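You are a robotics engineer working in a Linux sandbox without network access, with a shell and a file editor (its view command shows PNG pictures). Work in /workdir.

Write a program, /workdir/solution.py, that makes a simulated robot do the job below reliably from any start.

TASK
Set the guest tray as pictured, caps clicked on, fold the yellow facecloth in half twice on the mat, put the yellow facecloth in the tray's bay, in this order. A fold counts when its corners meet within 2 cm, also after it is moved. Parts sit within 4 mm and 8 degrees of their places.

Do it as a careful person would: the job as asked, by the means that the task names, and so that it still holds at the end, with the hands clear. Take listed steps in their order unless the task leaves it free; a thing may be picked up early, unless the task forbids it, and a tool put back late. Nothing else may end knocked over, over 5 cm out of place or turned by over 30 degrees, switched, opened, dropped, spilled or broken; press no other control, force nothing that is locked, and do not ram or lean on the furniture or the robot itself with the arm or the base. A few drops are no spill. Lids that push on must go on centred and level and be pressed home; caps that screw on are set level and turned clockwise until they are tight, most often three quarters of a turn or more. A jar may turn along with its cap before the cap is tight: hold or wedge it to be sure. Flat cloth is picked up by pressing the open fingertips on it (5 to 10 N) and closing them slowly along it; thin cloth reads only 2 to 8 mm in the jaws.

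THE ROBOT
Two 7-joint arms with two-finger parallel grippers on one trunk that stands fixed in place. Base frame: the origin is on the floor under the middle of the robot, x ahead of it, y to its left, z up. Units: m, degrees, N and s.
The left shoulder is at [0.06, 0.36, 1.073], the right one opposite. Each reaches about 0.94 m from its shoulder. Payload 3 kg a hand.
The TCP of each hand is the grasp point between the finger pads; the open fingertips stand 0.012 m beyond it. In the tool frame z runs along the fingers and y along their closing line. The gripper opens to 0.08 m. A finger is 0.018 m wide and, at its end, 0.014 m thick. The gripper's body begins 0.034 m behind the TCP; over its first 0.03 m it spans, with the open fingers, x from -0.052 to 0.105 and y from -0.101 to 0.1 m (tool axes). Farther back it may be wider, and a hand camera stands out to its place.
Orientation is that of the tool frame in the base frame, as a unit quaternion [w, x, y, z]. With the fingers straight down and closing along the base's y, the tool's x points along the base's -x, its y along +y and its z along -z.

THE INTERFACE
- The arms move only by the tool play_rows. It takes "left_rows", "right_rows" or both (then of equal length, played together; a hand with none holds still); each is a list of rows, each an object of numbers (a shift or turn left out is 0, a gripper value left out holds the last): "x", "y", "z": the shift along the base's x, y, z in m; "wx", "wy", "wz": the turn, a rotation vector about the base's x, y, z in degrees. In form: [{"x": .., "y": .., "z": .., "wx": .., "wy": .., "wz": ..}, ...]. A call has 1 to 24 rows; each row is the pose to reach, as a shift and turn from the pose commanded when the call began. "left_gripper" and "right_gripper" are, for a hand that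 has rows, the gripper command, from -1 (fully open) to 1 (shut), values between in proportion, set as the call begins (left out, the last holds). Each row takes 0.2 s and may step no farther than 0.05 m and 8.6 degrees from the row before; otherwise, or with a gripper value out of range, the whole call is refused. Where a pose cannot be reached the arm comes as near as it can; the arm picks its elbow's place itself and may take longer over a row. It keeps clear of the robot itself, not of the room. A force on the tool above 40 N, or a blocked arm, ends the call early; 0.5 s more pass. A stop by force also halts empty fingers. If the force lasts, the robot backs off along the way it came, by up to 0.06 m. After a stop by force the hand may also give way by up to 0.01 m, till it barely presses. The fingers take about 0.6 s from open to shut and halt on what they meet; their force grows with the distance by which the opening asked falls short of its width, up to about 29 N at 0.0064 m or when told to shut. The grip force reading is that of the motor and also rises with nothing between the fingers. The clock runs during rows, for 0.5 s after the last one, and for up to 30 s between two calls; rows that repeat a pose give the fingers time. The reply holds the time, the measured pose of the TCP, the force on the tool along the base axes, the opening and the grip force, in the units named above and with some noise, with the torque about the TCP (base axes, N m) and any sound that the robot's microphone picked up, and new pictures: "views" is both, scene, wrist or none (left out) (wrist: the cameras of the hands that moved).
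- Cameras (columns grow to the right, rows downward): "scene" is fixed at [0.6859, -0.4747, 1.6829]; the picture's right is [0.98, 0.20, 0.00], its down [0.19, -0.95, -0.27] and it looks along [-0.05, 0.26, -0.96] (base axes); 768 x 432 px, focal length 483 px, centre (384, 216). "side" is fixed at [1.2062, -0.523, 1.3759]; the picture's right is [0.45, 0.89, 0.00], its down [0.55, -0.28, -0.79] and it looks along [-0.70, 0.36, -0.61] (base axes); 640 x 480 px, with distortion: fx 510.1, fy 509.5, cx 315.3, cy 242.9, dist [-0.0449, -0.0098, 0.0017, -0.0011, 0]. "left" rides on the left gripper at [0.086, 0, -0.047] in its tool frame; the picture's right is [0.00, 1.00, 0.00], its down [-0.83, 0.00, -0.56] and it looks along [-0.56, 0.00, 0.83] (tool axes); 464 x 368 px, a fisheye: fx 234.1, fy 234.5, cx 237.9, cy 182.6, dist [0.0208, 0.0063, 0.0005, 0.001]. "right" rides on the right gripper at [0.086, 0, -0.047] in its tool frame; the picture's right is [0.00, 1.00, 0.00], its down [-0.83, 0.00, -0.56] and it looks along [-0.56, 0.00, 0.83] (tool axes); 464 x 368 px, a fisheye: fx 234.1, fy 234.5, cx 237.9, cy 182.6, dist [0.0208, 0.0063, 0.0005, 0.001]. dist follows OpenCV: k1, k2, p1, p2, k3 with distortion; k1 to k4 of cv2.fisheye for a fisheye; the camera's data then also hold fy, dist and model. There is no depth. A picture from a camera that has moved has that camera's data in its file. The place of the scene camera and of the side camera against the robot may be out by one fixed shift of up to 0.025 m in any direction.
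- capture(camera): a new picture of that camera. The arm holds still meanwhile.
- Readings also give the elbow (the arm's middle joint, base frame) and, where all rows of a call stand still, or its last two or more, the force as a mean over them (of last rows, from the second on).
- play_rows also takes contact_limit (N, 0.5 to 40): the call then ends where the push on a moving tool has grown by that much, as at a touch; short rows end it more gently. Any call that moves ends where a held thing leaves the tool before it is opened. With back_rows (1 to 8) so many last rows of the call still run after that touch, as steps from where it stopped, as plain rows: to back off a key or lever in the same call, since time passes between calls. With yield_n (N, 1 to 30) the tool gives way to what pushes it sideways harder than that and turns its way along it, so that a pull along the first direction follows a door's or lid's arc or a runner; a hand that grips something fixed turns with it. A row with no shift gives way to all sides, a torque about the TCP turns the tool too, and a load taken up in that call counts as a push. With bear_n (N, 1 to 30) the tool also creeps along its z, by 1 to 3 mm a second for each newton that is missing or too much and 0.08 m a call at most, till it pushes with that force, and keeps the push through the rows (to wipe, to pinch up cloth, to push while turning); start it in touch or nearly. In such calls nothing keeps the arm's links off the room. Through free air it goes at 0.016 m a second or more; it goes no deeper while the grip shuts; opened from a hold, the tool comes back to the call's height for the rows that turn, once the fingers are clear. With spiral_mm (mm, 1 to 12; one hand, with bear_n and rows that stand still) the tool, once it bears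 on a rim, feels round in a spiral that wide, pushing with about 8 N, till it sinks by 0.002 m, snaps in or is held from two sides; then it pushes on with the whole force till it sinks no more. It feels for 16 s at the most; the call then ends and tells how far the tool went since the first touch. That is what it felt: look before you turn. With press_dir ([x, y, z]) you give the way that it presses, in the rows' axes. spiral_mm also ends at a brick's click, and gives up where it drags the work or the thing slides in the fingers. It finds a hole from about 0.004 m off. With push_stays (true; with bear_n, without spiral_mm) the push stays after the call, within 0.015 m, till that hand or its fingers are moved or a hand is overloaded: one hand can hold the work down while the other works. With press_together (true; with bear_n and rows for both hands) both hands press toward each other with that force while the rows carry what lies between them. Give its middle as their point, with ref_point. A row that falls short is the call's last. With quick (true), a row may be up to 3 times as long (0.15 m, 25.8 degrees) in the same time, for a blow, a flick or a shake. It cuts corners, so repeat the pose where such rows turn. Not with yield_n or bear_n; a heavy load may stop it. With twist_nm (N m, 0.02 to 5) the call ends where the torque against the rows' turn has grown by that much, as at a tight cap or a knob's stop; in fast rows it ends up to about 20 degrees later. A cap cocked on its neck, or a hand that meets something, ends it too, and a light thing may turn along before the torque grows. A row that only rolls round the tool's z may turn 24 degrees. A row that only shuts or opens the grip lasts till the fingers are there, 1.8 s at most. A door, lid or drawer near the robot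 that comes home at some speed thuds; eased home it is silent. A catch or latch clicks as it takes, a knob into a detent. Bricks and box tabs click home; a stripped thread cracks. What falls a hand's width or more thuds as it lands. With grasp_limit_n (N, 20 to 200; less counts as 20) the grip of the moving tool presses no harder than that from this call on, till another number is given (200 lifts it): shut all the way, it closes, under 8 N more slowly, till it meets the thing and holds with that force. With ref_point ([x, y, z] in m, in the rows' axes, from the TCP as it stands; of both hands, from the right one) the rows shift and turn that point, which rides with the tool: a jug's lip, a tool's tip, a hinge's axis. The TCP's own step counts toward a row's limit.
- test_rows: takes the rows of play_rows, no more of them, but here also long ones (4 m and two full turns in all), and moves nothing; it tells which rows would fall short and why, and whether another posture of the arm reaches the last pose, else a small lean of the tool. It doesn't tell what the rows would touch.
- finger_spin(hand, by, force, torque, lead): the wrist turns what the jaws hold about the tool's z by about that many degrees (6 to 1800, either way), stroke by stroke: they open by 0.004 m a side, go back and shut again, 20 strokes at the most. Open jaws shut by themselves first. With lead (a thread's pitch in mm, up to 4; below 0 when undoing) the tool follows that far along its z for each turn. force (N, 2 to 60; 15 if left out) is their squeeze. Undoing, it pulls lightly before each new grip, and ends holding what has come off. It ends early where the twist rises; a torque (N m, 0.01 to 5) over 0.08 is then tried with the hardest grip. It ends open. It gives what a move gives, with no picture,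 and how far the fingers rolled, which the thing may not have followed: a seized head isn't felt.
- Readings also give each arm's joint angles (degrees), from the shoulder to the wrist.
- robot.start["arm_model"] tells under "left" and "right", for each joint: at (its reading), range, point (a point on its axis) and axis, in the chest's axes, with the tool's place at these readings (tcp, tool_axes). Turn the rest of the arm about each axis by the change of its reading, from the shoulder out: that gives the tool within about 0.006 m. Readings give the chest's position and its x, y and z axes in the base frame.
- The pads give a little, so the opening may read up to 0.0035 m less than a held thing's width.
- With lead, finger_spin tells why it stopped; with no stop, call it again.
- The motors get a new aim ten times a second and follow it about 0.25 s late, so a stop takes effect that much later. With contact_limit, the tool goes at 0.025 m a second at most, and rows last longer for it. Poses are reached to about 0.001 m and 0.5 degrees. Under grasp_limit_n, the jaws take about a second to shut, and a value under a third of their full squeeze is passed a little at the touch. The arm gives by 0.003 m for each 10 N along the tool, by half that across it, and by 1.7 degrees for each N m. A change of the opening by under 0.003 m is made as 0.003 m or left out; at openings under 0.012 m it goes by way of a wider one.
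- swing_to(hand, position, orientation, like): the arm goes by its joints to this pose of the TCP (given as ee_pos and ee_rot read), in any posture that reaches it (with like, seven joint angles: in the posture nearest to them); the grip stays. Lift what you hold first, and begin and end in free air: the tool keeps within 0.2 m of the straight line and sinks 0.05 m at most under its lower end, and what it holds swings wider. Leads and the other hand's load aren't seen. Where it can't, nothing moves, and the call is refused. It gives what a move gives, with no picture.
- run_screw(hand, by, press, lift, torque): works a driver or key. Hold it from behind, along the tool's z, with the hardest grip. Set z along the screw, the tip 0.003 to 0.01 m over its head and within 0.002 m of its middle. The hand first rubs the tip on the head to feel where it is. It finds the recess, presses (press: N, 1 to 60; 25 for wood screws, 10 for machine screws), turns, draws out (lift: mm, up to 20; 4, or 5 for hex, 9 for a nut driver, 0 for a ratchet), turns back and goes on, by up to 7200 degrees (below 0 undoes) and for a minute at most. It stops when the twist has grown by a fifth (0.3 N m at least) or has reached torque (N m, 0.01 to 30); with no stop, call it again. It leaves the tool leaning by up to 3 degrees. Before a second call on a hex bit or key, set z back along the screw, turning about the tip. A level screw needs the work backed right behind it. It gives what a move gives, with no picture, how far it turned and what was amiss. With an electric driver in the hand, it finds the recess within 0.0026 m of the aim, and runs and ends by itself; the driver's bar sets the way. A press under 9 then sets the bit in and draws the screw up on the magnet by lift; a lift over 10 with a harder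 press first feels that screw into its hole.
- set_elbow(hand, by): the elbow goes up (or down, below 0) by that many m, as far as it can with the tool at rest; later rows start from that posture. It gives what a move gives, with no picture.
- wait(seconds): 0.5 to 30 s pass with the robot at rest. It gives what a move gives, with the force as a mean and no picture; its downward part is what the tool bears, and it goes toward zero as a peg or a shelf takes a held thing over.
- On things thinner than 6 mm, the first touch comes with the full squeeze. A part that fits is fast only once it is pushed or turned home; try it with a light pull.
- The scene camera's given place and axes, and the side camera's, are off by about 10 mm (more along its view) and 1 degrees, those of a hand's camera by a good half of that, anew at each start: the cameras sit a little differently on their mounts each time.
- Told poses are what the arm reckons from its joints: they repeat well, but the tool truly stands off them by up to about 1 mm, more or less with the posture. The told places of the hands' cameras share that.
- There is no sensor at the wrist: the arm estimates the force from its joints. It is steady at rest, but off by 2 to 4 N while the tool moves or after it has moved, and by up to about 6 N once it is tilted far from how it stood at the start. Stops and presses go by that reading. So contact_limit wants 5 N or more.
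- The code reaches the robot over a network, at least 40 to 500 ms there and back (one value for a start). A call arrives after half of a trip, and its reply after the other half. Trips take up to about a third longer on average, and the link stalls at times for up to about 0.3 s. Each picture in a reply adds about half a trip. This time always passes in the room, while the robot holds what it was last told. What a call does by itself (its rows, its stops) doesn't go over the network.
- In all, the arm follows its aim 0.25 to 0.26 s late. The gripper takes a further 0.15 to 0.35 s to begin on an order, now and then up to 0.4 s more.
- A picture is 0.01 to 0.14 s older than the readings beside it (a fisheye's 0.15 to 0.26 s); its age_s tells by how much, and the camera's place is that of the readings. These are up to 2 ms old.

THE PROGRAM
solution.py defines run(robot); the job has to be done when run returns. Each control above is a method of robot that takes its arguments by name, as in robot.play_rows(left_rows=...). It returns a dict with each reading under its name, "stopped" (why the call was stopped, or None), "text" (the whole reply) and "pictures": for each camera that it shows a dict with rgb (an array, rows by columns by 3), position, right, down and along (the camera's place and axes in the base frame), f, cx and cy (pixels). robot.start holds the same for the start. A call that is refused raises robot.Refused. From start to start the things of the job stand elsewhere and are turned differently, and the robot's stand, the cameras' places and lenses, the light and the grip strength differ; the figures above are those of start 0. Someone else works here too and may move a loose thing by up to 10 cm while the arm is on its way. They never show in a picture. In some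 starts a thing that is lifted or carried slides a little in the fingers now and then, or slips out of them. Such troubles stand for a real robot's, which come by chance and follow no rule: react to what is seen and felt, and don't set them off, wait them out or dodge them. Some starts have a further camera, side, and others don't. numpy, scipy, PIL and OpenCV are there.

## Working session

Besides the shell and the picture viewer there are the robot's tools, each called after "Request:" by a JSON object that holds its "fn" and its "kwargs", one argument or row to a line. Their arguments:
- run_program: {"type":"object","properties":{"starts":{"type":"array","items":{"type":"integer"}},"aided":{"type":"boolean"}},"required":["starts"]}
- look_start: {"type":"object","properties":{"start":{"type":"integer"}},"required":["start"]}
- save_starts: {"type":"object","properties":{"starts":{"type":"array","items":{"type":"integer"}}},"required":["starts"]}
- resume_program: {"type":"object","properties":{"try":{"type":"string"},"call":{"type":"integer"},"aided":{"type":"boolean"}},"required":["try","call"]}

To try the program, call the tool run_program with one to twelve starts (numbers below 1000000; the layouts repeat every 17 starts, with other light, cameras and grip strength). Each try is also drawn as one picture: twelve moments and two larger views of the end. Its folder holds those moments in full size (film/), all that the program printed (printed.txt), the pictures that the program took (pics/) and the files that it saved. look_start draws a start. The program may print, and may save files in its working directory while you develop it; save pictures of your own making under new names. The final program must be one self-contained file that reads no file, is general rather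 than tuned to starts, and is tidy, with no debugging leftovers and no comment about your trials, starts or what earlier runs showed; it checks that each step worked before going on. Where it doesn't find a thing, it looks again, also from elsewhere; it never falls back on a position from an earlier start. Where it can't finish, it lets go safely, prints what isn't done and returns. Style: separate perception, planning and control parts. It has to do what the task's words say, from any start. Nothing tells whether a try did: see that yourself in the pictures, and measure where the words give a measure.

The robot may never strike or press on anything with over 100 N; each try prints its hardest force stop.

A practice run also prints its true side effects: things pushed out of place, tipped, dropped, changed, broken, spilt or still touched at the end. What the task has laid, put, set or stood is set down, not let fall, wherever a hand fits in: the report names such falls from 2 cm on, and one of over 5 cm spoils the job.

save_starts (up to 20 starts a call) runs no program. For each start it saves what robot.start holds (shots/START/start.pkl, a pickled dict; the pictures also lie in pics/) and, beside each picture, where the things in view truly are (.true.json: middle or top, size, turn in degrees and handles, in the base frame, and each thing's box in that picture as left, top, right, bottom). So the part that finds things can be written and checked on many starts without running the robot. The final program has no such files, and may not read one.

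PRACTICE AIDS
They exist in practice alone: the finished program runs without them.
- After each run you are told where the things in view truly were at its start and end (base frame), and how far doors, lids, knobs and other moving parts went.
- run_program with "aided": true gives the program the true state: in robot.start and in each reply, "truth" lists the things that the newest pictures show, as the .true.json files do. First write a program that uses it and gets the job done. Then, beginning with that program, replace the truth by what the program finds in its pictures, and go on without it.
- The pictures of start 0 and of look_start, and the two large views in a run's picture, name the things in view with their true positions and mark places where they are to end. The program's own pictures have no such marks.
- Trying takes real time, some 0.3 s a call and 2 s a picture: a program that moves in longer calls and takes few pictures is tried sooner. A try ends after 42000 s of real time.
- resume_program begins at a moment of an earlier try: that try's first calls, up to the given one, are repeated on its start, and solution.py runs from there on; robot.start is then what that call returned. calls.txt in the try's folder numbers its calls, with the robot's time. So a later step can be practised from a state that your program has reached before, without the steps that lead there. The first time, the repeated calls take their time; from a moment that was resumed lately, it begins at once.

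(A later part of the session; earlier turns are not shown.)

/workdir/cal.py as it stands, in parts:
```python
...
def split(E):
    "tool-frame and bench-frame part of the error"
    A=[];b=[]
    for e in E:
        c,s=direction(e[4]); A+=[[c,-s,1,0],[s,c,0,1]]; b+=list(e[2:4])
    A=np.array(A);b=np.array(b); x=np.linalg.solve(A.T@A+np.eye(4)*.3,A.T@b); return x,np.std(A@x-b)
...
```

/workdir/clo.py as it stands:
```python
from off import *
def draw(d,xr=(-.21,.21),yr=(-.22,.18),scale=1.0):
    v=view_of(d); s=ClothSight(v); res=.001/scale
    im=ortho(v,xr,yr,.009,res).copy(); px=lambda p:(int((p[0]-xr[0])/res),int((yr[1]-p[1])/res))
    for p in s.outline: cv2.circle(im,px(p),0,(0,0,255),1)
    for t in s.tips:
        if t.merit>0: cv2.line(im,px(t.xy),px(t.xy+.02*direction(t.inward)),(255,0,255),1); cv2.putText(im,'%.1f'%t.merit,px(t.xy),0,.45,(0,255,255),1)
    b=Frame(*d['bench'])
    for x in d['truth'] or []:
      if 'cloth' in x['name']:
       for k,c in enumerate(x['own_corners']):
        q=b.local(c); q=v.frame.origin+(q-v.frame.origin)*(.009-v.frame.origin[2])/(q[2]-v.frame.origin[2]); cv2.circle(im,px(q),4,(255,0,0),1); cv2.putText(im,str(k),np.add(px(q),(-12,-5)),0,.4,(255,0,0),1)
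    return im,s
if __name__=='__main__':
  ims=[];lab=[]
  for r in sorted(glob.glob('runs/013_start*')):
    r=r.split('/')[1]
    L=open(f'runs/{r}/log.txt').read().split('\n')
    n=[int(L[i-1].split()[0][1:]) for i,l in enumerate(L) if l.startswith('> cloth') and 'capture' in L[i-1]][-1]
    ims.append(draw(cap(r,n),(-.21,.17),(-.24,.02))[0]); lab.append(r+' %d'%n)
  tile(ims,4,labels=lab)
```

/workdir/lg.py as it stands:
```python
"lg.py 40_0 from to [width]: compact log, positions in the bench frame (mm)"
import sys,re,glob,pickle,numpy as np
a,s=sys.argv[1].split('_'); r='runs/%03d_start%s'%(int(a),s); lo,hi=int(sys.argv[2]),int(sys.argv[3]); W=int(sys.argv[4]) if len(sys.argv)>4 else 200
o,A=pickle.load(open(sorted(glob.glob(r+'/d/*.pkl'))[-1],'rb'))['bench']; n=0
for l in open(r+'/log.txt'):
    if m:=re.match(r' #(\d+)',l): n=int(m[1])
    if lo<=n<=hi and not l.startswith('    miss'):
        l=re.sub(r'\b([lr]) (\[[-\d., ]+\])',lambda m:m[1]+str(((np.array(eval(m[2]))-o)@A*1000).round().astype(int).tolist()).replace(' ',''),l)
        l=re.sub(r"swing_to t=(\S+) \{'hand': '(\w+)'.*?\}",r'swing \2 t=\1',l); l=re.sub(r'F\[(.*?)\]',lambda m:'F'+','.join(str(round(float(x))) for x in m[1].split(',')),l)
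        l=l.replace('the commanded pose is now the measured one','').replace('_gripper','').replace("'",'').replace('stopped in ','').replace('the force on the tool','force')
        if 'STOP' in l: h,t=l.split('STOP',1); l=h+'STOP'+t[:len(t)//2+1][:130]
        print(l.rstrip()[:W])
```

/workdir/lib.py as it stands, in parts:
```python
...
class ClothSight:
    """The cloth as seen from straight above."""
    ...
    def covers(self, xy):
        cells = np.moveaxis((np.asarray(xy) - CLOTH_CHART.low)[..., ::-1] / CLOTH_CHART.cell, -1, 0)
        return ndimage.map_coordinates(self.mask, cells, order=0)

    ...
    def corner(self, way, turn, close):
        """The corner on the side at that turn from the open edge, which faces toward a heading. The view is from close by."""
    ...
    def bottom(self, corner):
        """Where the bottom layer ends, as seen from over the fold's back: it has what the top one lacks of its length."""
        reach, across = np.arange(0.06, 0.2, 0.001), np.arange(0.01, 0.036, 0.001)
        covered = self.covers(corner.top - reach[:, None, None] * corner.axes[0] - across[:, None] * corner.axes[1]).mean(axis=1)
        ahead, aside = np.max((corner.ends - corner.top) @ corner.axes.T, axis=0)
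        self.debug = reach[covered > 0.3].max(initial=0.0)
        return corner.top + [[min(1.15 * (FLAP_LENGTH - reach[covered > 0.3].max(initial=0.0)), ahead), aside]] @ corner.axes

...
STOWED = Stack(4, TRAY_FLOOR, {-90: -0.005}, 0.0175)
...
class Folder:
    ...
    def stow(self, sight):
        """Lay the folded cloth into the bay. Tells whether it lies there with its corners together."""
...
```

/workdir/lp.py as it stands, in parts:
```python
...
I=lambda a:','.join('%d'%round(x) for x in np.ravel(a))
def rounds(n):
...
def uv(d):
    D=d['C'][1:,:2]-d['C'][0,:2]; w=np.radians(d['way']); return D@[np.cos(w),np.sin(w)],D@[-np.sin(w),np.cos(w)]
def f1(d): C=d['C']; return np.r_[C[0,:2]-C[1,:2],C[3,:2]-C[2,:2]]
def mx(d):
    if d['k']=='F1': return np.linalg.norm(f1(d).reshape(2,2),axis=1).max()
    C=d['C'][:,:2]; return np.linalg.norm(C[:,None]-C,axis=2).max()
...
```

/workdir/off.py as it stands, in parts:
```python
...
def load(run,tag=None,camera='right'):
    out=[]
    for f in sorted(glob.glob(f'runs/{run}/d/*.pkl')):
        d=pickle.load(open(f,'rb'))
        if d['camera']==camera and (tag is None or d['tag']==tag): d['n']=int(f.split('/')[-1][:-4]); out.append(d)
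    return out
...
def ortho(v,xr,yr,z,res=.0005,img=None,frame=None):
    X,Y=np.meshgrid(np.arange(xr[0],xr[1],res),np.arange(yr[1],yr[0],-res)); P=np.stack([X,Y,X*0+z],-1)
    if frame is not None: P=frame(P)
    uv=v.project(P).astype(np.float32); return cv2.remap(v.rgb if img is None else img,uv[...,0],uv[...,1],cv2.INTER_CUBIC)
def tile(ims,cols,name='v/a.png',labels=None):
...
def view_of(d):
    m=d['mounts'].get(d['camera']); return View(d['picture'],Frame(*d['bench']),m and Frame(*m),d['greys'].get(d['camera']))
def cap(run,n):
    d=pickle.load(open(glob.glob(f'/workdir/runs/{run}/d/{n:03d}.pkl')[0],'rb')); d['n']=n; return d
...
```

View /workdir/v/a.png

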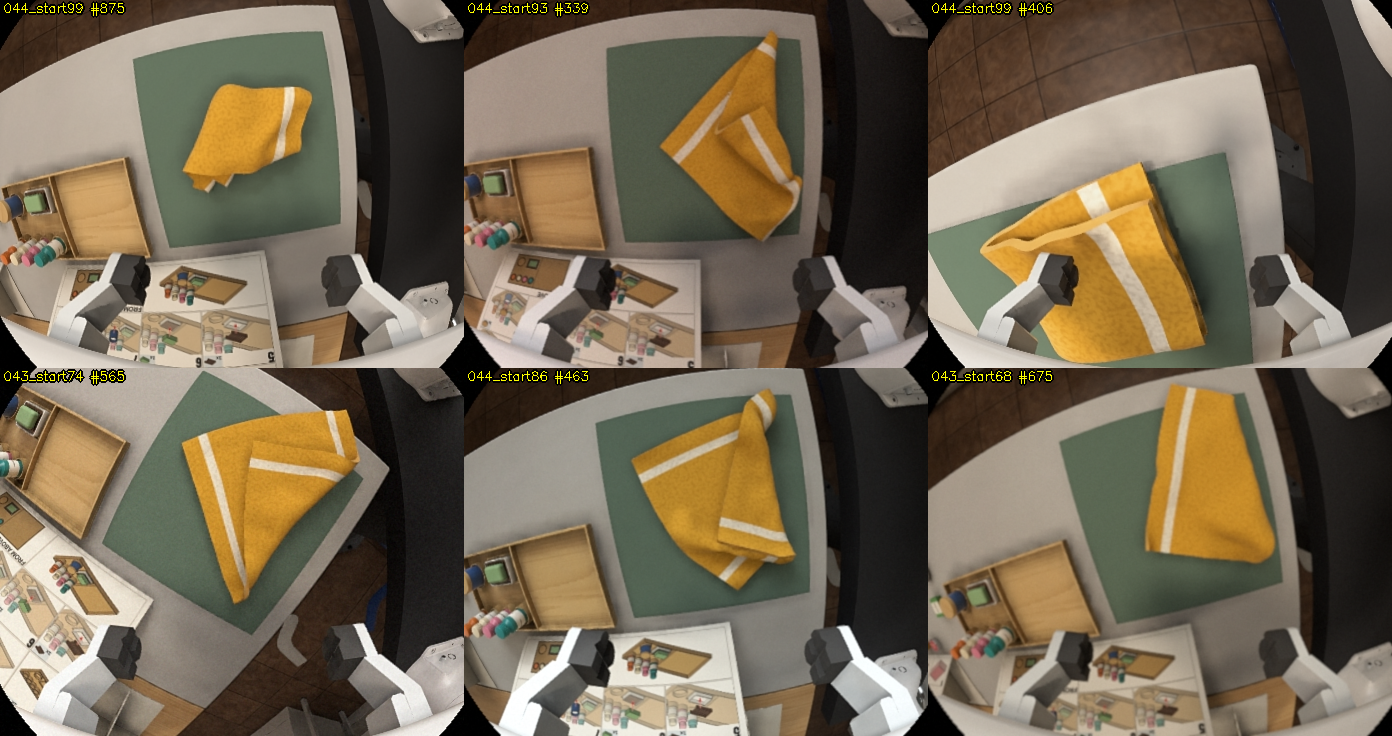

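```bash
cd /workdir && cat looks.py | head -30; grep "> grip\|> span\|flat but\|> pinched" runs/044_start93/log.txt | sed "s/, 0.018//g; s/, 0.0, 0.0//g; s/[()']//g" | tr '\n' ' ' | sed 's/> grip/\n/g' | cut -c1-210
```

```text
"looks.py RUN[_starts] [scale] : montage of cloth looks"
from clo import *
a=sys.argv[1].split('_'); sc=float(sys.argv[2]) if len(sys.argv)>2 else .6
tagp=sys.argv[3] if len(sys.argv)>3 else 'look'
runs=sorted(glob.glob(f'runs/{int(a[0]):03d}_start*')); 
if len(a)>1: runs=[f'runs/{int(a[0]):03d}_start{k}' for k in a[1].split(',')]
ims=[];lab=[];cols=int(1560/(420*sc))
for r in runs:
    r=r.split('/')[1]; L=open(f'runs/{r}/log.txt').read().split('\n')
    for d in load(r):
        if not d['tag'].startswith(tuple(tagp.split(','))): continue
        im,s=draw(d,scale=sc)
        i=[k for k,l in enumerate(L) if l.startswith(' #%d '%d['n'])][0]
        for l in L[i+1:i+5]:
            if l.startswith('> grip'):
                for side,p in eval('['+l[7:].replace(') (','),(')+']'):
                    c=np.array([(p[0]+.21),(.18-p[1])])*1000*sc; e=direction(p[3]+90)*[1,-1]*20*sc
                    cv2.line(im,tuple((c-e).astype(int)),tuple((c+e).astype(int)),(0,0,0) if side=='left' else (0,80,255),2)
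        ims.append(im); lab.append(r.split('start')[1]+' '+d['tag']+' %.2f'%(s.area/.0625))
    while len(ims)%cols and len(runs)>1 and len(ims)%cols>cols-2: ims.append(ims[0]*0); lab.append('')
tile(ims,cols,labels=lab)

 right, [-0.049, -0.125, 91.996] > pinched right, 0.005, 0.0281 
 left, [-0.157, 0.114, -52.945] right, [-0.029, -0.021, 127.055] > pinched left, 0.0074, 0.0247 right, 0.0067, 0.0226 > span 0.1920 0.0065 0.0061 
 left, [-0.032, 0.049, -83.819] right, [-0.007, -0.135, 96.181] > pinched left, 0.004, 0.0228 right, 0.0043, 0.0196 > span 0.2399 0.0036 0.0043 
 left, [0.049, 0.003, -136.545] right, [-0.097, -0.134, 43.455] > pinched left, 0.00435 right, 0.0041, 0.0155 > span 0.2128 0.0043 0.0040 
 left, [-0.105, 0.075, -6.824] right, [0.119, 0.046, 173.176] 
 left, [-0.105, 0.076, -97.246] right, [-0.128, -0.12, 82.754, -10.0, 0.0] > pinched left, 0.0056, 0.0197 right, 0.0058, 0.0194 > span 0.2142 0.0031 0.0052 
 left, [-0.097, 0.076, -92.067] right, [-0.108, -0.126, 87.933] > pinched left, 0.00542 right, 0.0061, 0.0198 > span 0.2067 0.0052 0.0059 
 left, [-0.108, 0.074, 1.875] right, [0.113, 0.08, 181.875] 
 left, [0.113, 0.083, -90.304] right, [0.112, -0.122, 89.696] > pinched left, 0.0052, 0.0196 right, 0.00454 > span 0.2257 0.0031 0.0045 
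 left, [0.125, 0.059, -98.714] right, [0.093, -0.161, 81.286] > pinched left, 0.00434 right, 0.00432 > span 0.2279 0.0043 0.0043 
 left, [-0.102, 0.09, -91.031] right, [-0.106, -0.136, 88.969] > pinched left, 0.00473 right, 0.0049, 0.02 > span 0.2324 0.0045 0.0031 
 left, [0.125, 0.081, -90.675] right, [0.122, -0.115, 89.325] > pinched left, 0.00455 right, 0.00434 > span 0.2142 0.0045 0.0043 
 left, [0.118, 0.075, -91.336] right, [0.112, -0.136, 88.664] > pinched left, 0.0025, 0.022 right, 0.00452 > span 0.2259 0.0025 0.0045 
 left, [-0.082, 0.086, -95.39] right, [-0.104, -0.134, 84.61] > pinched left, 0.00451 right, 0.00348 > span 0.2280 0.0043 0.0029 
 left, [-0.098, 0.088, -1.964] right, [0.121, 0.079, 178.036] 
 left, [0.122, 0.08, -95.209] right, [0.098, -0.129, 84.791] > pinched left, 0.00431 right, 0.00475 > span 0.2302 0.0043 0.0047 
 left, [0.111, 0.06, -97.374] right, [0.083, -0.154, 82.626] > pinched left, 0.00272 right, 0.00453 > span 0.2274 0.0025 0.0043 
 left, [0.106, 0.065, -98.302] right, [0.074, -0.137, 81.698] > pinched left, 0.01151 right, 0.0049, 0.0202 > span 0.2366 0.0106 0.0047 
 left, [0.083, 0.067, -96.938] right, [0.058, -0.151, 83.062] > pinched left, 0.0043 right, 0.00476 > span 0.2256 0.0043 0.0043 
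 left, [0.088, 0.075, -94.844] right, [0.069, -0.131, 85.156] > pinched left, 0.0122, 0.0196 right, 0.0052, 0.0205 > span 0.2368 0.0110 0.0049 
 left, [0.081, 0.068, -95.315] right, [0.062, -0.148, 84.685] > pinched left, 0.00431 right, 0.00455 > span 0.2243 0.0043 0.0043 
 left, [-0.103, 0.086, -90.369] right, [-0.107, -0.137, 89.631] > pinched left, 0.0045, 0.0191 right, 0.00329 > span 0.2253 0.0043 0.0029 
 left, [-0.1, 0.086, -89.196] right, [-0.097, -0.131, 90.804] > pinched left, 0.00472 right, 0.0047 > span 0.2152 0.0047 0.0038 
 left, [0.112, 0.093, -84.243] right, [0.133, -0.107, 95.757] > pinched left, 0.00432 right, 0.00742 > span 0.2177 0.0043 0.0043 
 left, [0.122, 0.079, -91.488] right, [0.117, -0.137, 88.512] > pinched left, 0.00452 right, 0.00452 > span 0.2247 0.0043 0.0043 
```

```bash
cd /workdir && ./py looks.py 44_93 .5 2>&1 | tail -3; grep -A8 "> grip.*-6.824" runs/044_start93/log.txt | grep -v miss | cut -c1-400 | head -6
```

```text
> grip ('left', [-0.105, 0.075, 0.018, -6.824, 0.0, 0.0]) ('right', [0.119, 0.046, 0.018, 173.176, 0.0, 0.0])
> rank 0
 #360 n=17 t=823.5 {'right_gripper': -0.1} r [0.5344, -0.0186, 1.0196] F[0.5, -1.5, -1.3] w43.0 g0  stops so far: 2, the hardest at 78 N
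> straighten right [5.9, 10.5, 31.2, 114.8, -6.5, 56.2, -132.8]
 #361 swing_to t=825.3 {'hand': 'right', 'position': [0.5344, -0.018600000000000005, 1.0196], 'orientation': [np.float64(-0.0010001365279547363), np.float64(0.9981362548988253), np.float64(-0.06100832820523878), np.float64(0.0010001365279548125)], 'like': [35.75993447033892, 10, 0, 120, 0, 50, np.float64(-137.24456123780752)]} r [0.5348, -0.0184, 1.0194] F[-0.7, -0.3, 0.0] w43.0 g0  stops so far: 
> straightened right [33.2, 9.1, 2.6, 114.8, -0.4, 55.9, -137.0]
```

View /workdir/v/a.png

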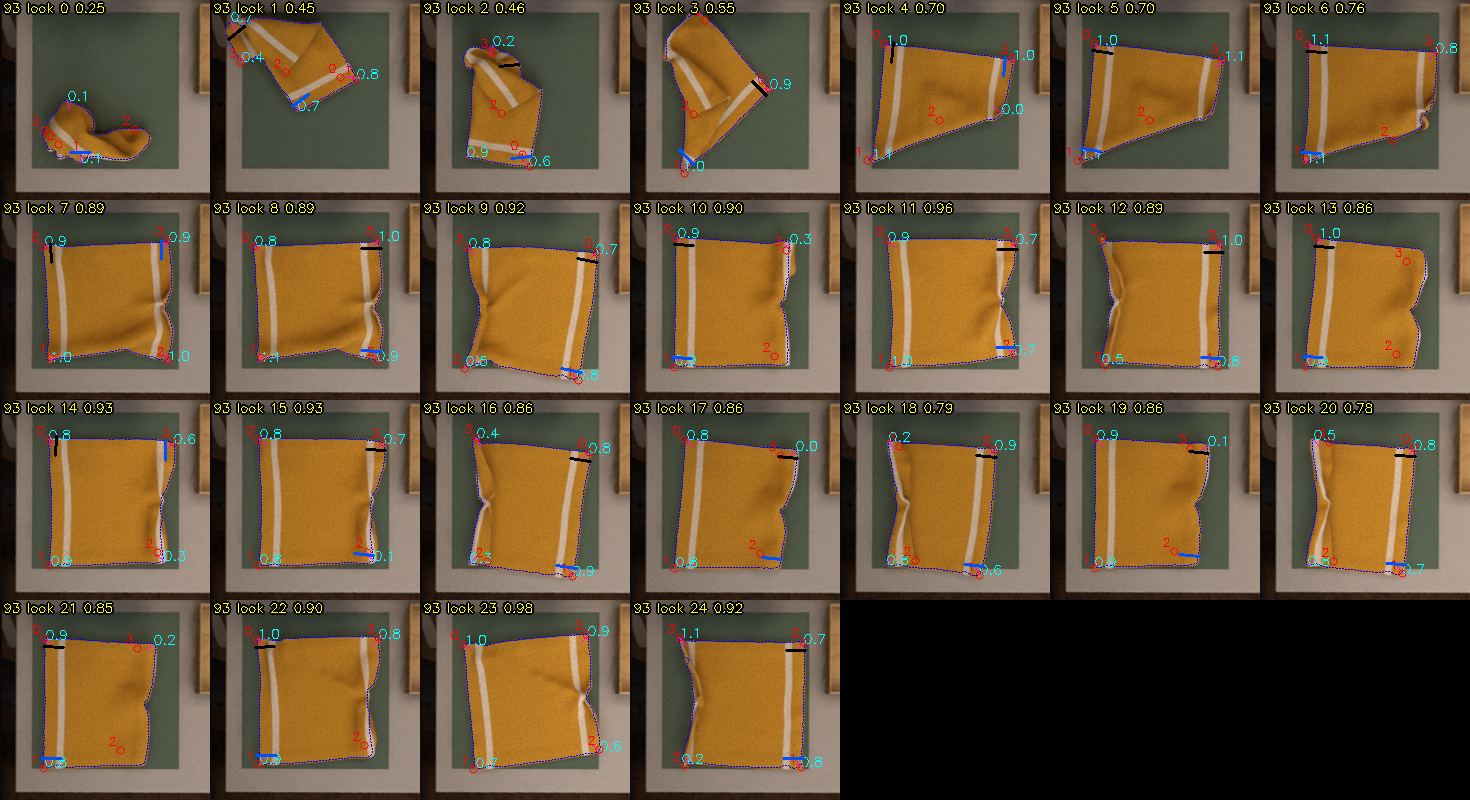

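```bash
cd /workdir && python lg.py 44_93 362 366 420 | cut -c1-420; cat > a32.py <<'E'
from off import *
for d in load('044_start93'):
    if d['tag'].startswith('look') and int(d['tag'].split()[1])>6:
        s=ClothSight(view_of(d)); c=s.corners
        print(d['tag'],round(s.area/.0625,2),*[(1000*np.linalg.norm(c-np.roll(c,k,0),axis=1)).round()[:6-2*k] for k in(1,2)])
E
./py a32.py; for r in runs/04[34]*; do echo -n "$(basename $r | cut -c10-):$(( $(grep -c '> grip' $r/log.txt) ))/$(grep '> grip\|> pinched' $r/log.txt | cut -c3-6 | tr -d '\n' | grep -o 'gripgrip' | wc -l) "; done
```

```text
 #362 n=11 t=828.3 {left: -0.1} l[-104,81,280] F-2,0,-2 w44.5 g0  left hand out of reach, approached as far as the arm can: row 11 (row 11: the arm would meet the other arm; short by 0.006 m and 0.0 degrees) | stops so far: 2, the hardest at 78 N
 #363 n=5 t=830.5 {left: -0.5, right: -0.5} l[-104,81,280] F-1,1,-2 w60.5 g0 r[119,46,280] F0,-1,0 w59.9 g0  stops so far: 2, the hardest at 78 N
 #364 n=4 t=832.1  l[-104,82,330] F-3,-1,-3 w60.5 g0 r[118,46,330] F0,0,-2 w59.9 g0  stops so far: 2, the hardest at 78 N
 #365 n=2 t=833.3  l[-105,82,280] F-1,0,-2 w60.5 g0 r[118,46,280] F-1,-2,-1 w59.9 g0  stops so far: 2, the hardest at 78 N
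 #366 n=11 t=836.2  l[-96,465,390] F-2,0,-2 w60.5 g0  stops so far: 2, the hardest at 78 N
> look 5
look 7 0.89 [249. 229. 238. 237.] [336. 337.]
look 8 0.89 [248. 230. 239. 235.] [336. 338.]
look 9 0.92 [236. 225. 252. 255.] [343. 340.]
look 10 0.9 [256. 225. 241. 223.] [335. 334.]
look 11 0.96 [254. 249. 249. 223.] [340. 350.]
look 12 0.89 [237. 234. 243. 240.] [338. 337.]
look 13 0.86 [256. 212. 232. 211.] [327. 319.]
look 14 0.93 [248. 252. 227. 237.] [334. 347.]
look 15 0.93 [249. 250. 228. 235.] [333. 347.]
look 16 0.86 [248. 208. 247. 234.] [324. 339.]
look 17 0.86 [255. 206. 234. 220.] [334. 314.]
look 18 0.79 [247. 186. 252. 210.] [315. 321.]
look 19 0.86 [255. 203. 239. 219.] [331. 319.]
look 20 0.78 [250. 192. 249. 202.] [314. 321.]
look 21 0.85 [255. 197. 239. 219.] [328. 317.]
look 22 0.9 [241. 249. 225. 232.] [324. 346.]
look 23 0.98 [248. 247. 250. 232.] [344. 347.]
look 24 0.92 [251. 238. 246. 248.] [342. 352.]
68:21/1 69:25/1 70:20/0 71:19/1 72:20/0 73:18/0 74:19/0 76:14/0 77:19/0 79:21/0 80:19/0 83:17/0 100:22/0 101:28/0 85:24/0 86:25/0 87:23/1 88:23/0 90:27/0 92:25/0 93:25/3 95:26/1 98:21/0 99:17/0 
```

```bash
cd /workdir && grep '> P' runs/044_start99/log.txt | tail -1 | cut -c1-700; grep '> P' runs/043_start68/log.txt | tail -1 | cut -c1-400; cat > a33.py <<'E'
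from off import *
import lp
rows=[]
for n in (43,44):
    for R in lp.rounds(n):
        if R['run']=='044_start87': continue
        f2=None;f1=None
        for d in R['ev']:
            if d['k']=='F1': f1=d
            if d['k']=='F2': f2=d
            if d['k'] not in('F1','F2','B') and d['ok'] and d['C'] is not None:
                z=(STOWED.ground+2*STOWED.surface)/3
                V=[view_of(cap(R['run'],k)) for k in d['pics'][-3:]]
                b,s=ClothSight(V[0],z),ClothSight(V[1],z); c=s.corner(d['way'],-90,V[2]); c.under=b.bottom(c)
                def far(sg,ax):
                    reach, across = np.arange(0.06, 0.2, 0.001), np.arange(0.01, 0.036, 0.001)
                    cov = sg.covers(c.top - reach[:, None, None] * ax[0] - across[:, None] * ax[1]).mean(axis=1); return reach[cov>.3].max(initial=0)*1000
                T=(d['C'][:,:2]-d['C'][3,:2])@c.axes.T
                rows.append(dict(run=R['run'],pics=d['pics'],T=T,gap=c.gap*1000,mx=lp.mx(d),ru=far(b,c.axes),rv=far(s,c.axes[::-1]),rvb=far(b,c.axes[::-1]),ends=(c.ends-c.top)@c.axes.T*1000,under=(c.under[0]-c.top)@c.axes.T*1000,toperr=(c.top*1000-d['C'][3,:2])@c.axes.T,slid=d is not [x for x in R['ev'] if x['k']==d['k']][0],f1=lp.f1(f1)))
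pickle.dump(rows,open('/tmp/stow.pkl','wb')); print(len(rows))
E
time ./py a33.py
```

```text
> P {"k": "F3", "n": 973, "C": [[203.6, 128.7, 15.0], [214.6, 135.7, 27.0], [211.6, 120.7, 11.0], [207.6, 112.7, 15.0]], "ok": true, "way": 179.70056972072433, "pics": [969, 971, 973], "cs": [{"axes": [[-0.987, -0.16], [-0.16, 0.987]], "top": [214.0, 134.6], "ends": [[203.5, 127.9], [203.5, 127.9], [203.5, 127.9], [203.5, 127.9], [205.6, 129.9]], "under": [[214.0, 131.3]], "gap": 12.5}]}
> P {"k": "F3", "n": 1030, "C": [[203.7, 132.6, 21.0], [216.7, 129.6, 31.0], [214.7, 129.6, 12.0], [208.7, 123.6, 17.0]], "ok": true, "way": 180.52262229566404, "pics": [1026, 1028, 1030], "cs": [{"axes": [[-0.993, -0.122], [-0.122, 0.993]], "top": [218.1, 127.6], "ends": [[203.8, 129.6], [203.8, 129.6], [205.4, 132.1], [205.4, 132.1], [205.4, 132.1]], "under": [[216.1, 133.4]], "gap": 14.5}]}
77
real	0m23.756s
user	0m21.415s
sys	0m2.432s
```

```bash
cd /workdir && cat rg.py; cat > a34.py <<'E'
from off import *
import rg
R=pickle.load(open('/tmp/stow.pkl','rb'))
T=np.array([r['T'] for r in R]); g=lambda k:np.array([r[k] for r in R])
print('top err',g('toperr').mean(0),g('toperr').std(0))
for i in np.argsort(g('rv'))[list(range(0,56,4))+list(range(56,77))]:
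    r=R[i]; print(r['run'][2:],'rv %d %d'%(r['rv'],r['rvb']),'v',T[i,:3,1].round(),'aside %d'%r['under'][1],'| ru %d'%r['ru'],T[i,:3,0].round(),'under %d'%r['under'][0],'mx %d gap %d'%(r['mx'],r['gap']),'S'*r['slid'])
E
./py a34.py
```

```text
import numpy as np
def fit(nm,X,y):
    X=np.column_stack([X,np.ones(len(y))]); w=np.ones(len(y))
    for _ in range(20): c=np.linalg.lstsq(X*w[:,None],y*w,rcond=None)[0]; e=y-X@c; w=1/np.sqrt(np.maximum(abs(e)/2,1))
    mad=1.48*np.median(abs(e)); se=mad*np.sqrt(np.diag(np.linalg.pinv(X.T@X)))
    print('  ',nm,*['%.2f(%.2f)'%p for p in zip(c,se)],'| n%d med %.1f mad %.1f sd %.1f; before %.1f %.1f'%(len(y),np.median(y),mad,e.std(),1.48*np.median(abs(y-np.median(y))),y.std())); return e
top err [-1.62 -0.7 ] [1.38 2.07]
3_start80 rv 119 114 v [-1. -2.  2.] aside 8 | ru 118 [ 6.  6. 12.] under 6 mx 12 gap 18 
3_start79 rv 123 118 v [1. 0. 1.] aside 4 | ru 117 [ 5.  4. 11.] under 7 mx 11 gap 14 S
3_start80 rv 123 120 v [ 3. -1. -1.] aside 2 | ru 117 [10. 12. 19.] under 7 mx 19 gap 19 
4_start98 rv 123 117 v [-1.  0. -1.] aside 1 | ru 118 [11. 13. 20.] under 6 mx 19 gap 22 
4_start99 rv 124 121 v [ 3. -7.  3.] aside 4 | ru 120 [ 7.  8. 13.] under 4 mx 13 gap 13 
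3_start71 rv 125 128 v [ -7. -11.  -1.] aside 0 | ru 111 [14. 15. 19.] under 14 mx 19 gap 21 
4_start90 rv 125 126 v [ 9.  1. -1.] aside 7 | ru 111 [13. 10. 15.] under 14 mx 16 gap 16 
3_start73 rv 126 122 v [ 3. -7. -2.] aside 2 | ru 119 [ 7. 12. 15.] under 5 mx 15 gap 17 S
3_start83 rv 126 126 v [ 4.  0. -3.] aside 4 | ru 117 [ 7.  7. 11.] under 7 mx 11 gap 11 S
3_start70 rv 127 124 v [ 6.  4. -1.] aside 3 | ru 121 [ 5.  6. 14.] under 2 mx 14 gap 14 
3_start71 rv 128 129 v [-2. -9. -3.] aside -4 | ru 116 [10. 14. 18.] under 8 mx 17 gap 19 
4_start85 rv 129 128 v [-5. -7. -2.] aside -2 | ru 121 [ 4.  8. 15.] under 2 mx 15 gap 17 
4_start98 rv 129 122 v [ 4. -3. -3.] aside -1 | ru 122 [ 3. 13. 16.] under 1 mx 16 gap 18 
3_start70 rv 130 128 v [-8. -0. -3.] aside 0 | ru 122 [ 3.  9. 15.] under 1 mx 15 gap 16 
4_start88 rv 130 128 v [ 6.  1. -5.] aside 4 | ru 106 [16. 13. 14.] under 17 mx 17 gap 18 
3_start74 rv 130 128 v [7. 4. 3.] aside 0 | ru 123 [-13.  -1.  11.] under 0 mx 23 gap 11 
4_start85 rv 130 128 v [-10. -14.  -5.] aside -5 | ru 115 [10. 11. 15.] under 9 mx 17 gap 18 
3_start76 rv 130 127 v [ 3.  3. -5.] aside 2 | ru 119 [ 9. 15. 18.] under 5 mx 18 gap 16 S
3_start77 rv 130 130 v [-2. -5. -6.] aside 0 | ru 118 [ 6.  7. 14.] under 6 mx 14 gap 17 S
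3_start68 rv 130 128 v [-2. -6. -0.] aside 0 | ru 113 [ 9. 13. 16.] under 12 mx 16 gap 18 
3_start72 rv 131 126 v [-3. -3. -6.] aside -3 | ru 116 [12. 12. 20.] under 8 mx 20 gap 22 
3_start68 rv 131 130 v [10.  1.  1.] aside 1 | ru 118 [-5.  4. 13.] under 6 mx 20 gap 18 S
3_start73 rv 131 127 v [ 2. -8. -2.] aside -1 | ru 97 [28. 15. 18.] under 30 mx 28 gap 34 
3_start76 rv 131 124 v [ 7. -1. -0.] aside 3 | ru 116 [ 8.  9. 15.] under 8 mx 15 gap 14 
3_start83 rv 131 125 v [ 4. -4.  1.] aside 1 | ru 125 [-1.  8. 13.] under -1 mx 14 gap 15 
4_start99 rv 132 134 v [-11. -15.  -3.] aside -3 | ru 121 [ 6. 11. 14.] under 2 mx 18 gap 17 
3_start76 rv 132 129 v [-0. -0. -7.] aside 0 | ru 123 [ 4. 11. 16.] under 0 mx 17 gap 17 
3_start71 rv 132 127 v [ 3. -5. -1.] aside -4 | ru 122 [ 4. 10. 17.] under 1 mx 17 gap 20 S
3_start77 rv 132 125 v [ 4.  3. -8.] aside 4 | ru 112 [10. 10. 15.] under 13 mx 17 gap 14 
4_start86 rv 133 121 v [ 6. -5.  0.] aside 0 | ru 121 [ 4. 11. 15.] under 2 mx 15 gap 18 
4_start98 rv 134 128 v [ 5. -1. -7.] aside 3 | ru 117 [ 6. 11. 15.] under 7 mx 16 gap 17 
4_start90 rv 134 135 v [10.  2. -2.] aside 0 | ru 119 [ 4.  6. 13.] under 5 mx 15 gap 18 S
3_start73 rv 134 131 v [-1. -5. -3.] aside -2 | ru 120 [ 4. 10. 15.] under 4 mx 15 gap 14 
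3_start68 rv 135 131 v [5. 1. 1.] aside -1 | ru 118 [-2.  6. 14.] under 6 mx 16 gap 18 S
3_start77 rv 136 130 v [-2. -5. -9.] aside -2 | ru 113 [12. 11. 16.] under 12 mx 18 gap 18 
```

```bash
cd /workdir && cat > a35.py <<'E'
from off import *
R=pickle.load(open('/tmp/stow.pkl','rb')); ims=[];lab=[]
for r in R:
    if r['mx']>r['gap']+3:
        T=r['T']; print(r['run'][2:],r['pics'],'rv %d %d'%(r['rv'],r['rvb']),'v',T[:3,1].round(),'aside %d'%r['under'][1],'| ru %d'%r['ru'],T[:3,0].round(),'under %d'%r['under'][0],'mx %d gap %d'%(r['mx'],r['gap']),'S'*r['slid'])
        V=[view_of(cap(r['run'],k)) for k in r['pics'][-3:]]
        ims+=[ortho(v,(.17,.38),(-.02,.18),.024,.0006) for v in V[:2]]+[V[2].rgb[20:354,50:400]]; lab+=[r['run']]*3
tile(ims,3,labels=lab)
E
./py a35.py
```

```text
3_start72 [710, 712, 714] rv 127 127 v [-12. -17.  -3.] aside 0 | ru 121 [ 6. 15. 15.] under 2 mx 22 gap 16 S
3_start74 [1021, 1023, 1026] rv 130 128 v [7. 4. 3.] aside 0 | ru 123 [-13.  -1.  11.] under 0 mx 23 gap 11 
3_start77 [1200, 1202, 1205] rv 132 125 v [ 4.  3. -8.] aside 4 | ru 112 [10. 10. 15.] under 13 mx 17 gap 14 
4_start99 [969, 971, 973] rv 125 121 v [-14. -22.  -5.] aside -3 | ru 123 [ 5. 11. 12.] under 0 mx 24 gap 12 
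```

View /workdir/v/a.png

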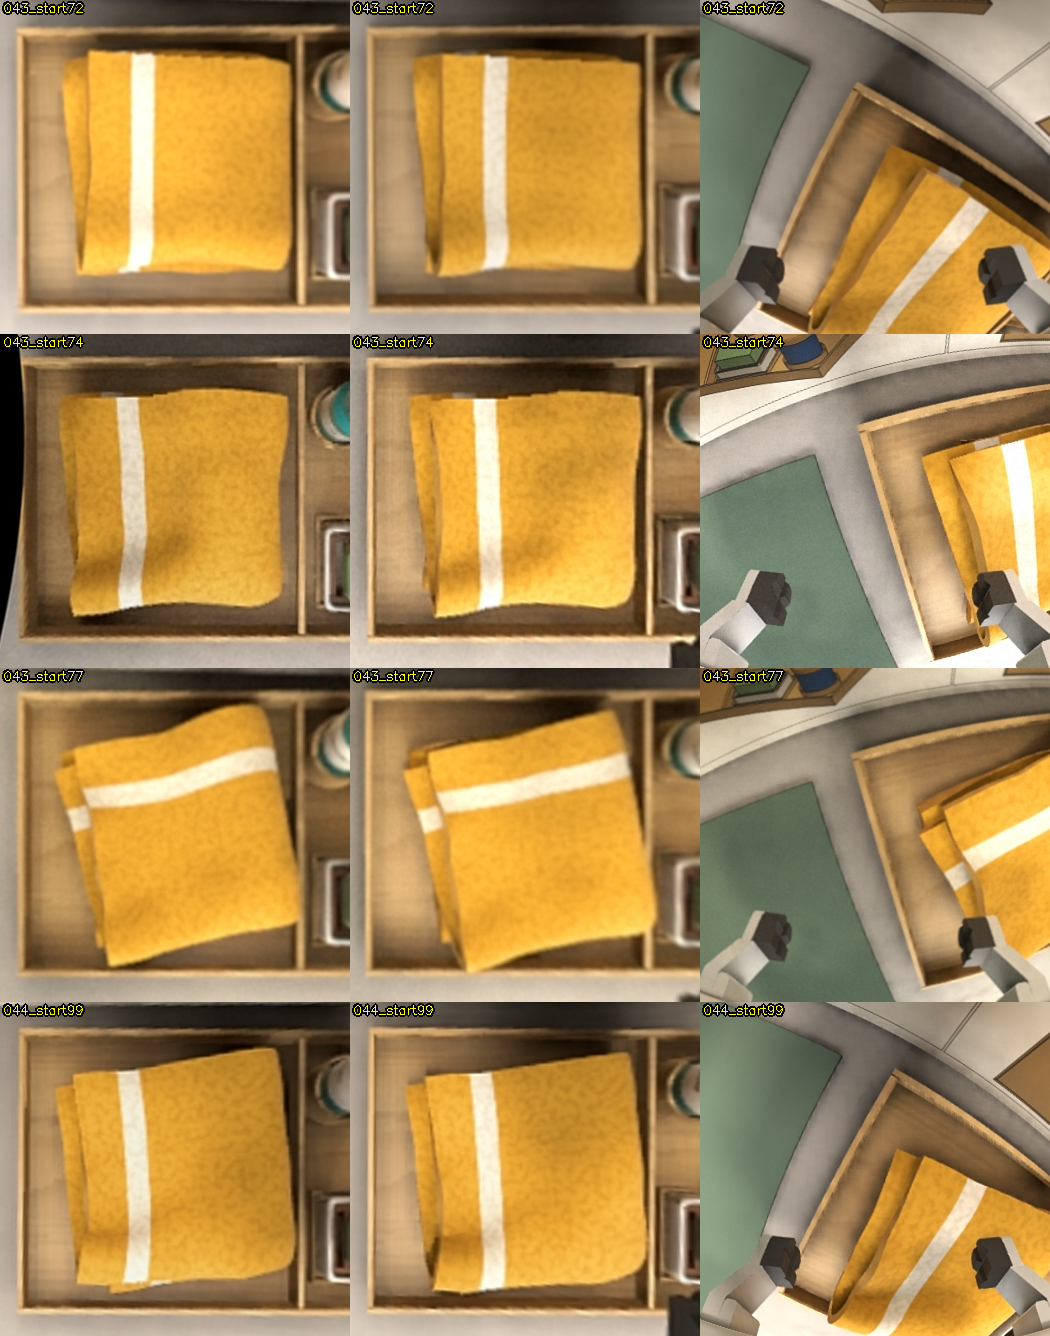

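```bash
cd /workdir && cat > a36.py <<'E'
import lp,rg,numpy as np
X=[];F=[]
for n in (43,44):
    for R in lp.rounds(n):
        if R['run']=='044_start87': continue
        E={k:[d for d in R['ev'] if d['k']==k and d['C'] is not None] for k in('F1','F2','F3')}; p=R.get('par',dict(sweep=.027,share=.52,sw4=.016))
        if E['F2'] and p['sweep']==.027: F.append('%s:%s/%s=%d'%(lp.I(lp.f1(E['F1'][-1])),*map(lp.I,lp.uv(E['F2'][0])),lp.mx(E['F2'][0])) if lp.mx(E['F2'][0])>18 else '.')
        if not(E['F2'] and E['F3'] and E['F2'][-1]['ok'] and E['F3'][0]['ok']): continue
        a,b=E['F2'][-1],E['F3'][0]; ca,cb=a['cs'][0],b['cs'][0]
        la=lambda c,k:(np.array(c[k])-c['top'])@np.array(c['axes']).T
        X.append([n-43,p['share']>.6,p['sw4']>.018,*np.ravel(lp.uv(a)),*np.ravel(lp.uv(b)),la(ca,'ends')[0,1],la(cb,'ends')[0,1]])
X=np.array(X,float); a=X[:,3:9]; b=X[:,9:15]
print(*F)
print('mean F2',a.mean(0).round(1),a.std(0).round(1)); print('median change',np.median(b-a,0).round(1),(b-a).std(0).round(1))
rg.fit('creep~run,share,sw4,creep2',np.c_[X[:,:3],a[:,1]-a[:,2]],b[:,1]-b[:,2])
rg.fit('creep2',X[:,:2],a[:,1]-a[:,2])
rg.fit('du top',X[:,:3],b[:,2]-a[:,2])
rg.fit('v2-v4',np.c_[X[:,:3],a[:,3]-a[:,5]],b[:,3]-b[:,5])
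rg.fit('v2-v4 +vis',np.c_[a[:,3]-a[:,5],X[:,15:17]],b[:,3]-b[:,5])
rg.fit('v2-v4 +vis true',np.c_[a[:,3]-a[:,5],a[:,4]-a[:,5],b[:,4]-b[:,5]],b[:,3]-b[:,5])
E
python a36.py
```

```text
. . . . 2,4,9,9:2,36,21/1,2,1=36 . . . . . . -4,3,-3,8:3,15,1/0,10,2=18 -8,12,21,15:12,11,3/8,-3,19=23 . . . . 12,11,18,13:12,71,85/-15,12,8=85 . . -2,9,16,9:10,35,30/1,1,16=35 -5,11,21,16:11,22,10/5,-2,18=23 -3,10,16,16:9,14,3/2,1,16=18 . . -5,10,21,14:11,15,3/2,3,20=20 . . -1,7,11,13:10,25,16/0,1,11=25 -7,11,8,16:11,14,1/5,13,11=19 -6,8,7,11:7,15,3/1,16,13=22 -8,13,13,14:13,19,9/7,3,16=19 . . . . . -3,12,13,11:12,19,10/3,1,10=19 -4,9,9,10:8,27,10/5,5,14=27 . . 1,7,19,5:7,30,10/-2,-4,12=30 . . . 17,8,11,11:8,12,-4/-16,-23,-17=26 . -1,-12,3,0:-13,5,-17/0,-1,-2=22 . . . -6,16,7,21:16,18,10/6,14,17=23 -2,11,15,15:10,37,34/0,-9,-1=38 . . .
mean F2 [ 6.9 11.1 -0.9  1.1 -0.6  4.2] [2.4 2.5 3.4 3.8 5.7 4.7]
median change [-3.8 -3.5 -6.   3.5  3.7 -4.5] [6.9 7.8 8.7 2.7 3.9 4. ]
   creep~run,share,sw4,creep2 -0.36(0.90) 0.66(0.97) -0.41(0.97) 0.29(0.11) 11.57(1.45) | n52 med 15.0 mad 2.1 sd 2.4; before 1.6 2.7
   creep2 -1.55(0.91) 0.62(1.22) 12.77(0.46) | n52 med 12.0 mad 2.6 sd 2.6; before 2.4 2.7
   du top -7.00(2.42) 5.55(2.62) 3.85(2.59) -5.79(0.98) | n52 med -6.0 mad 5.6 sd 8.5; before 7.4 8.7
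   v2-v4 0.47(1.21) -0.32(1.30) 2.54(1.29) 0.94(0.08) 6.80(0.57) | n52 med 4.5 mad 2.8 sd 2.9; before 5.1 5.5
   v2-v4 +vis 0.85(0.09) 0.42(0.14) -0.46(0.12) 4.87(0.75) | n52 med 4.5 mad 2.6 sd 2.9; before 5.1 5.5
   v2-v4 +vis true 1.01(0.06) -0.79(0.11) 1.00(0.11) 0.79(0.84) | n52 med 4.5 mad 1.8 sd 2.3; before 5.1 5.5
```

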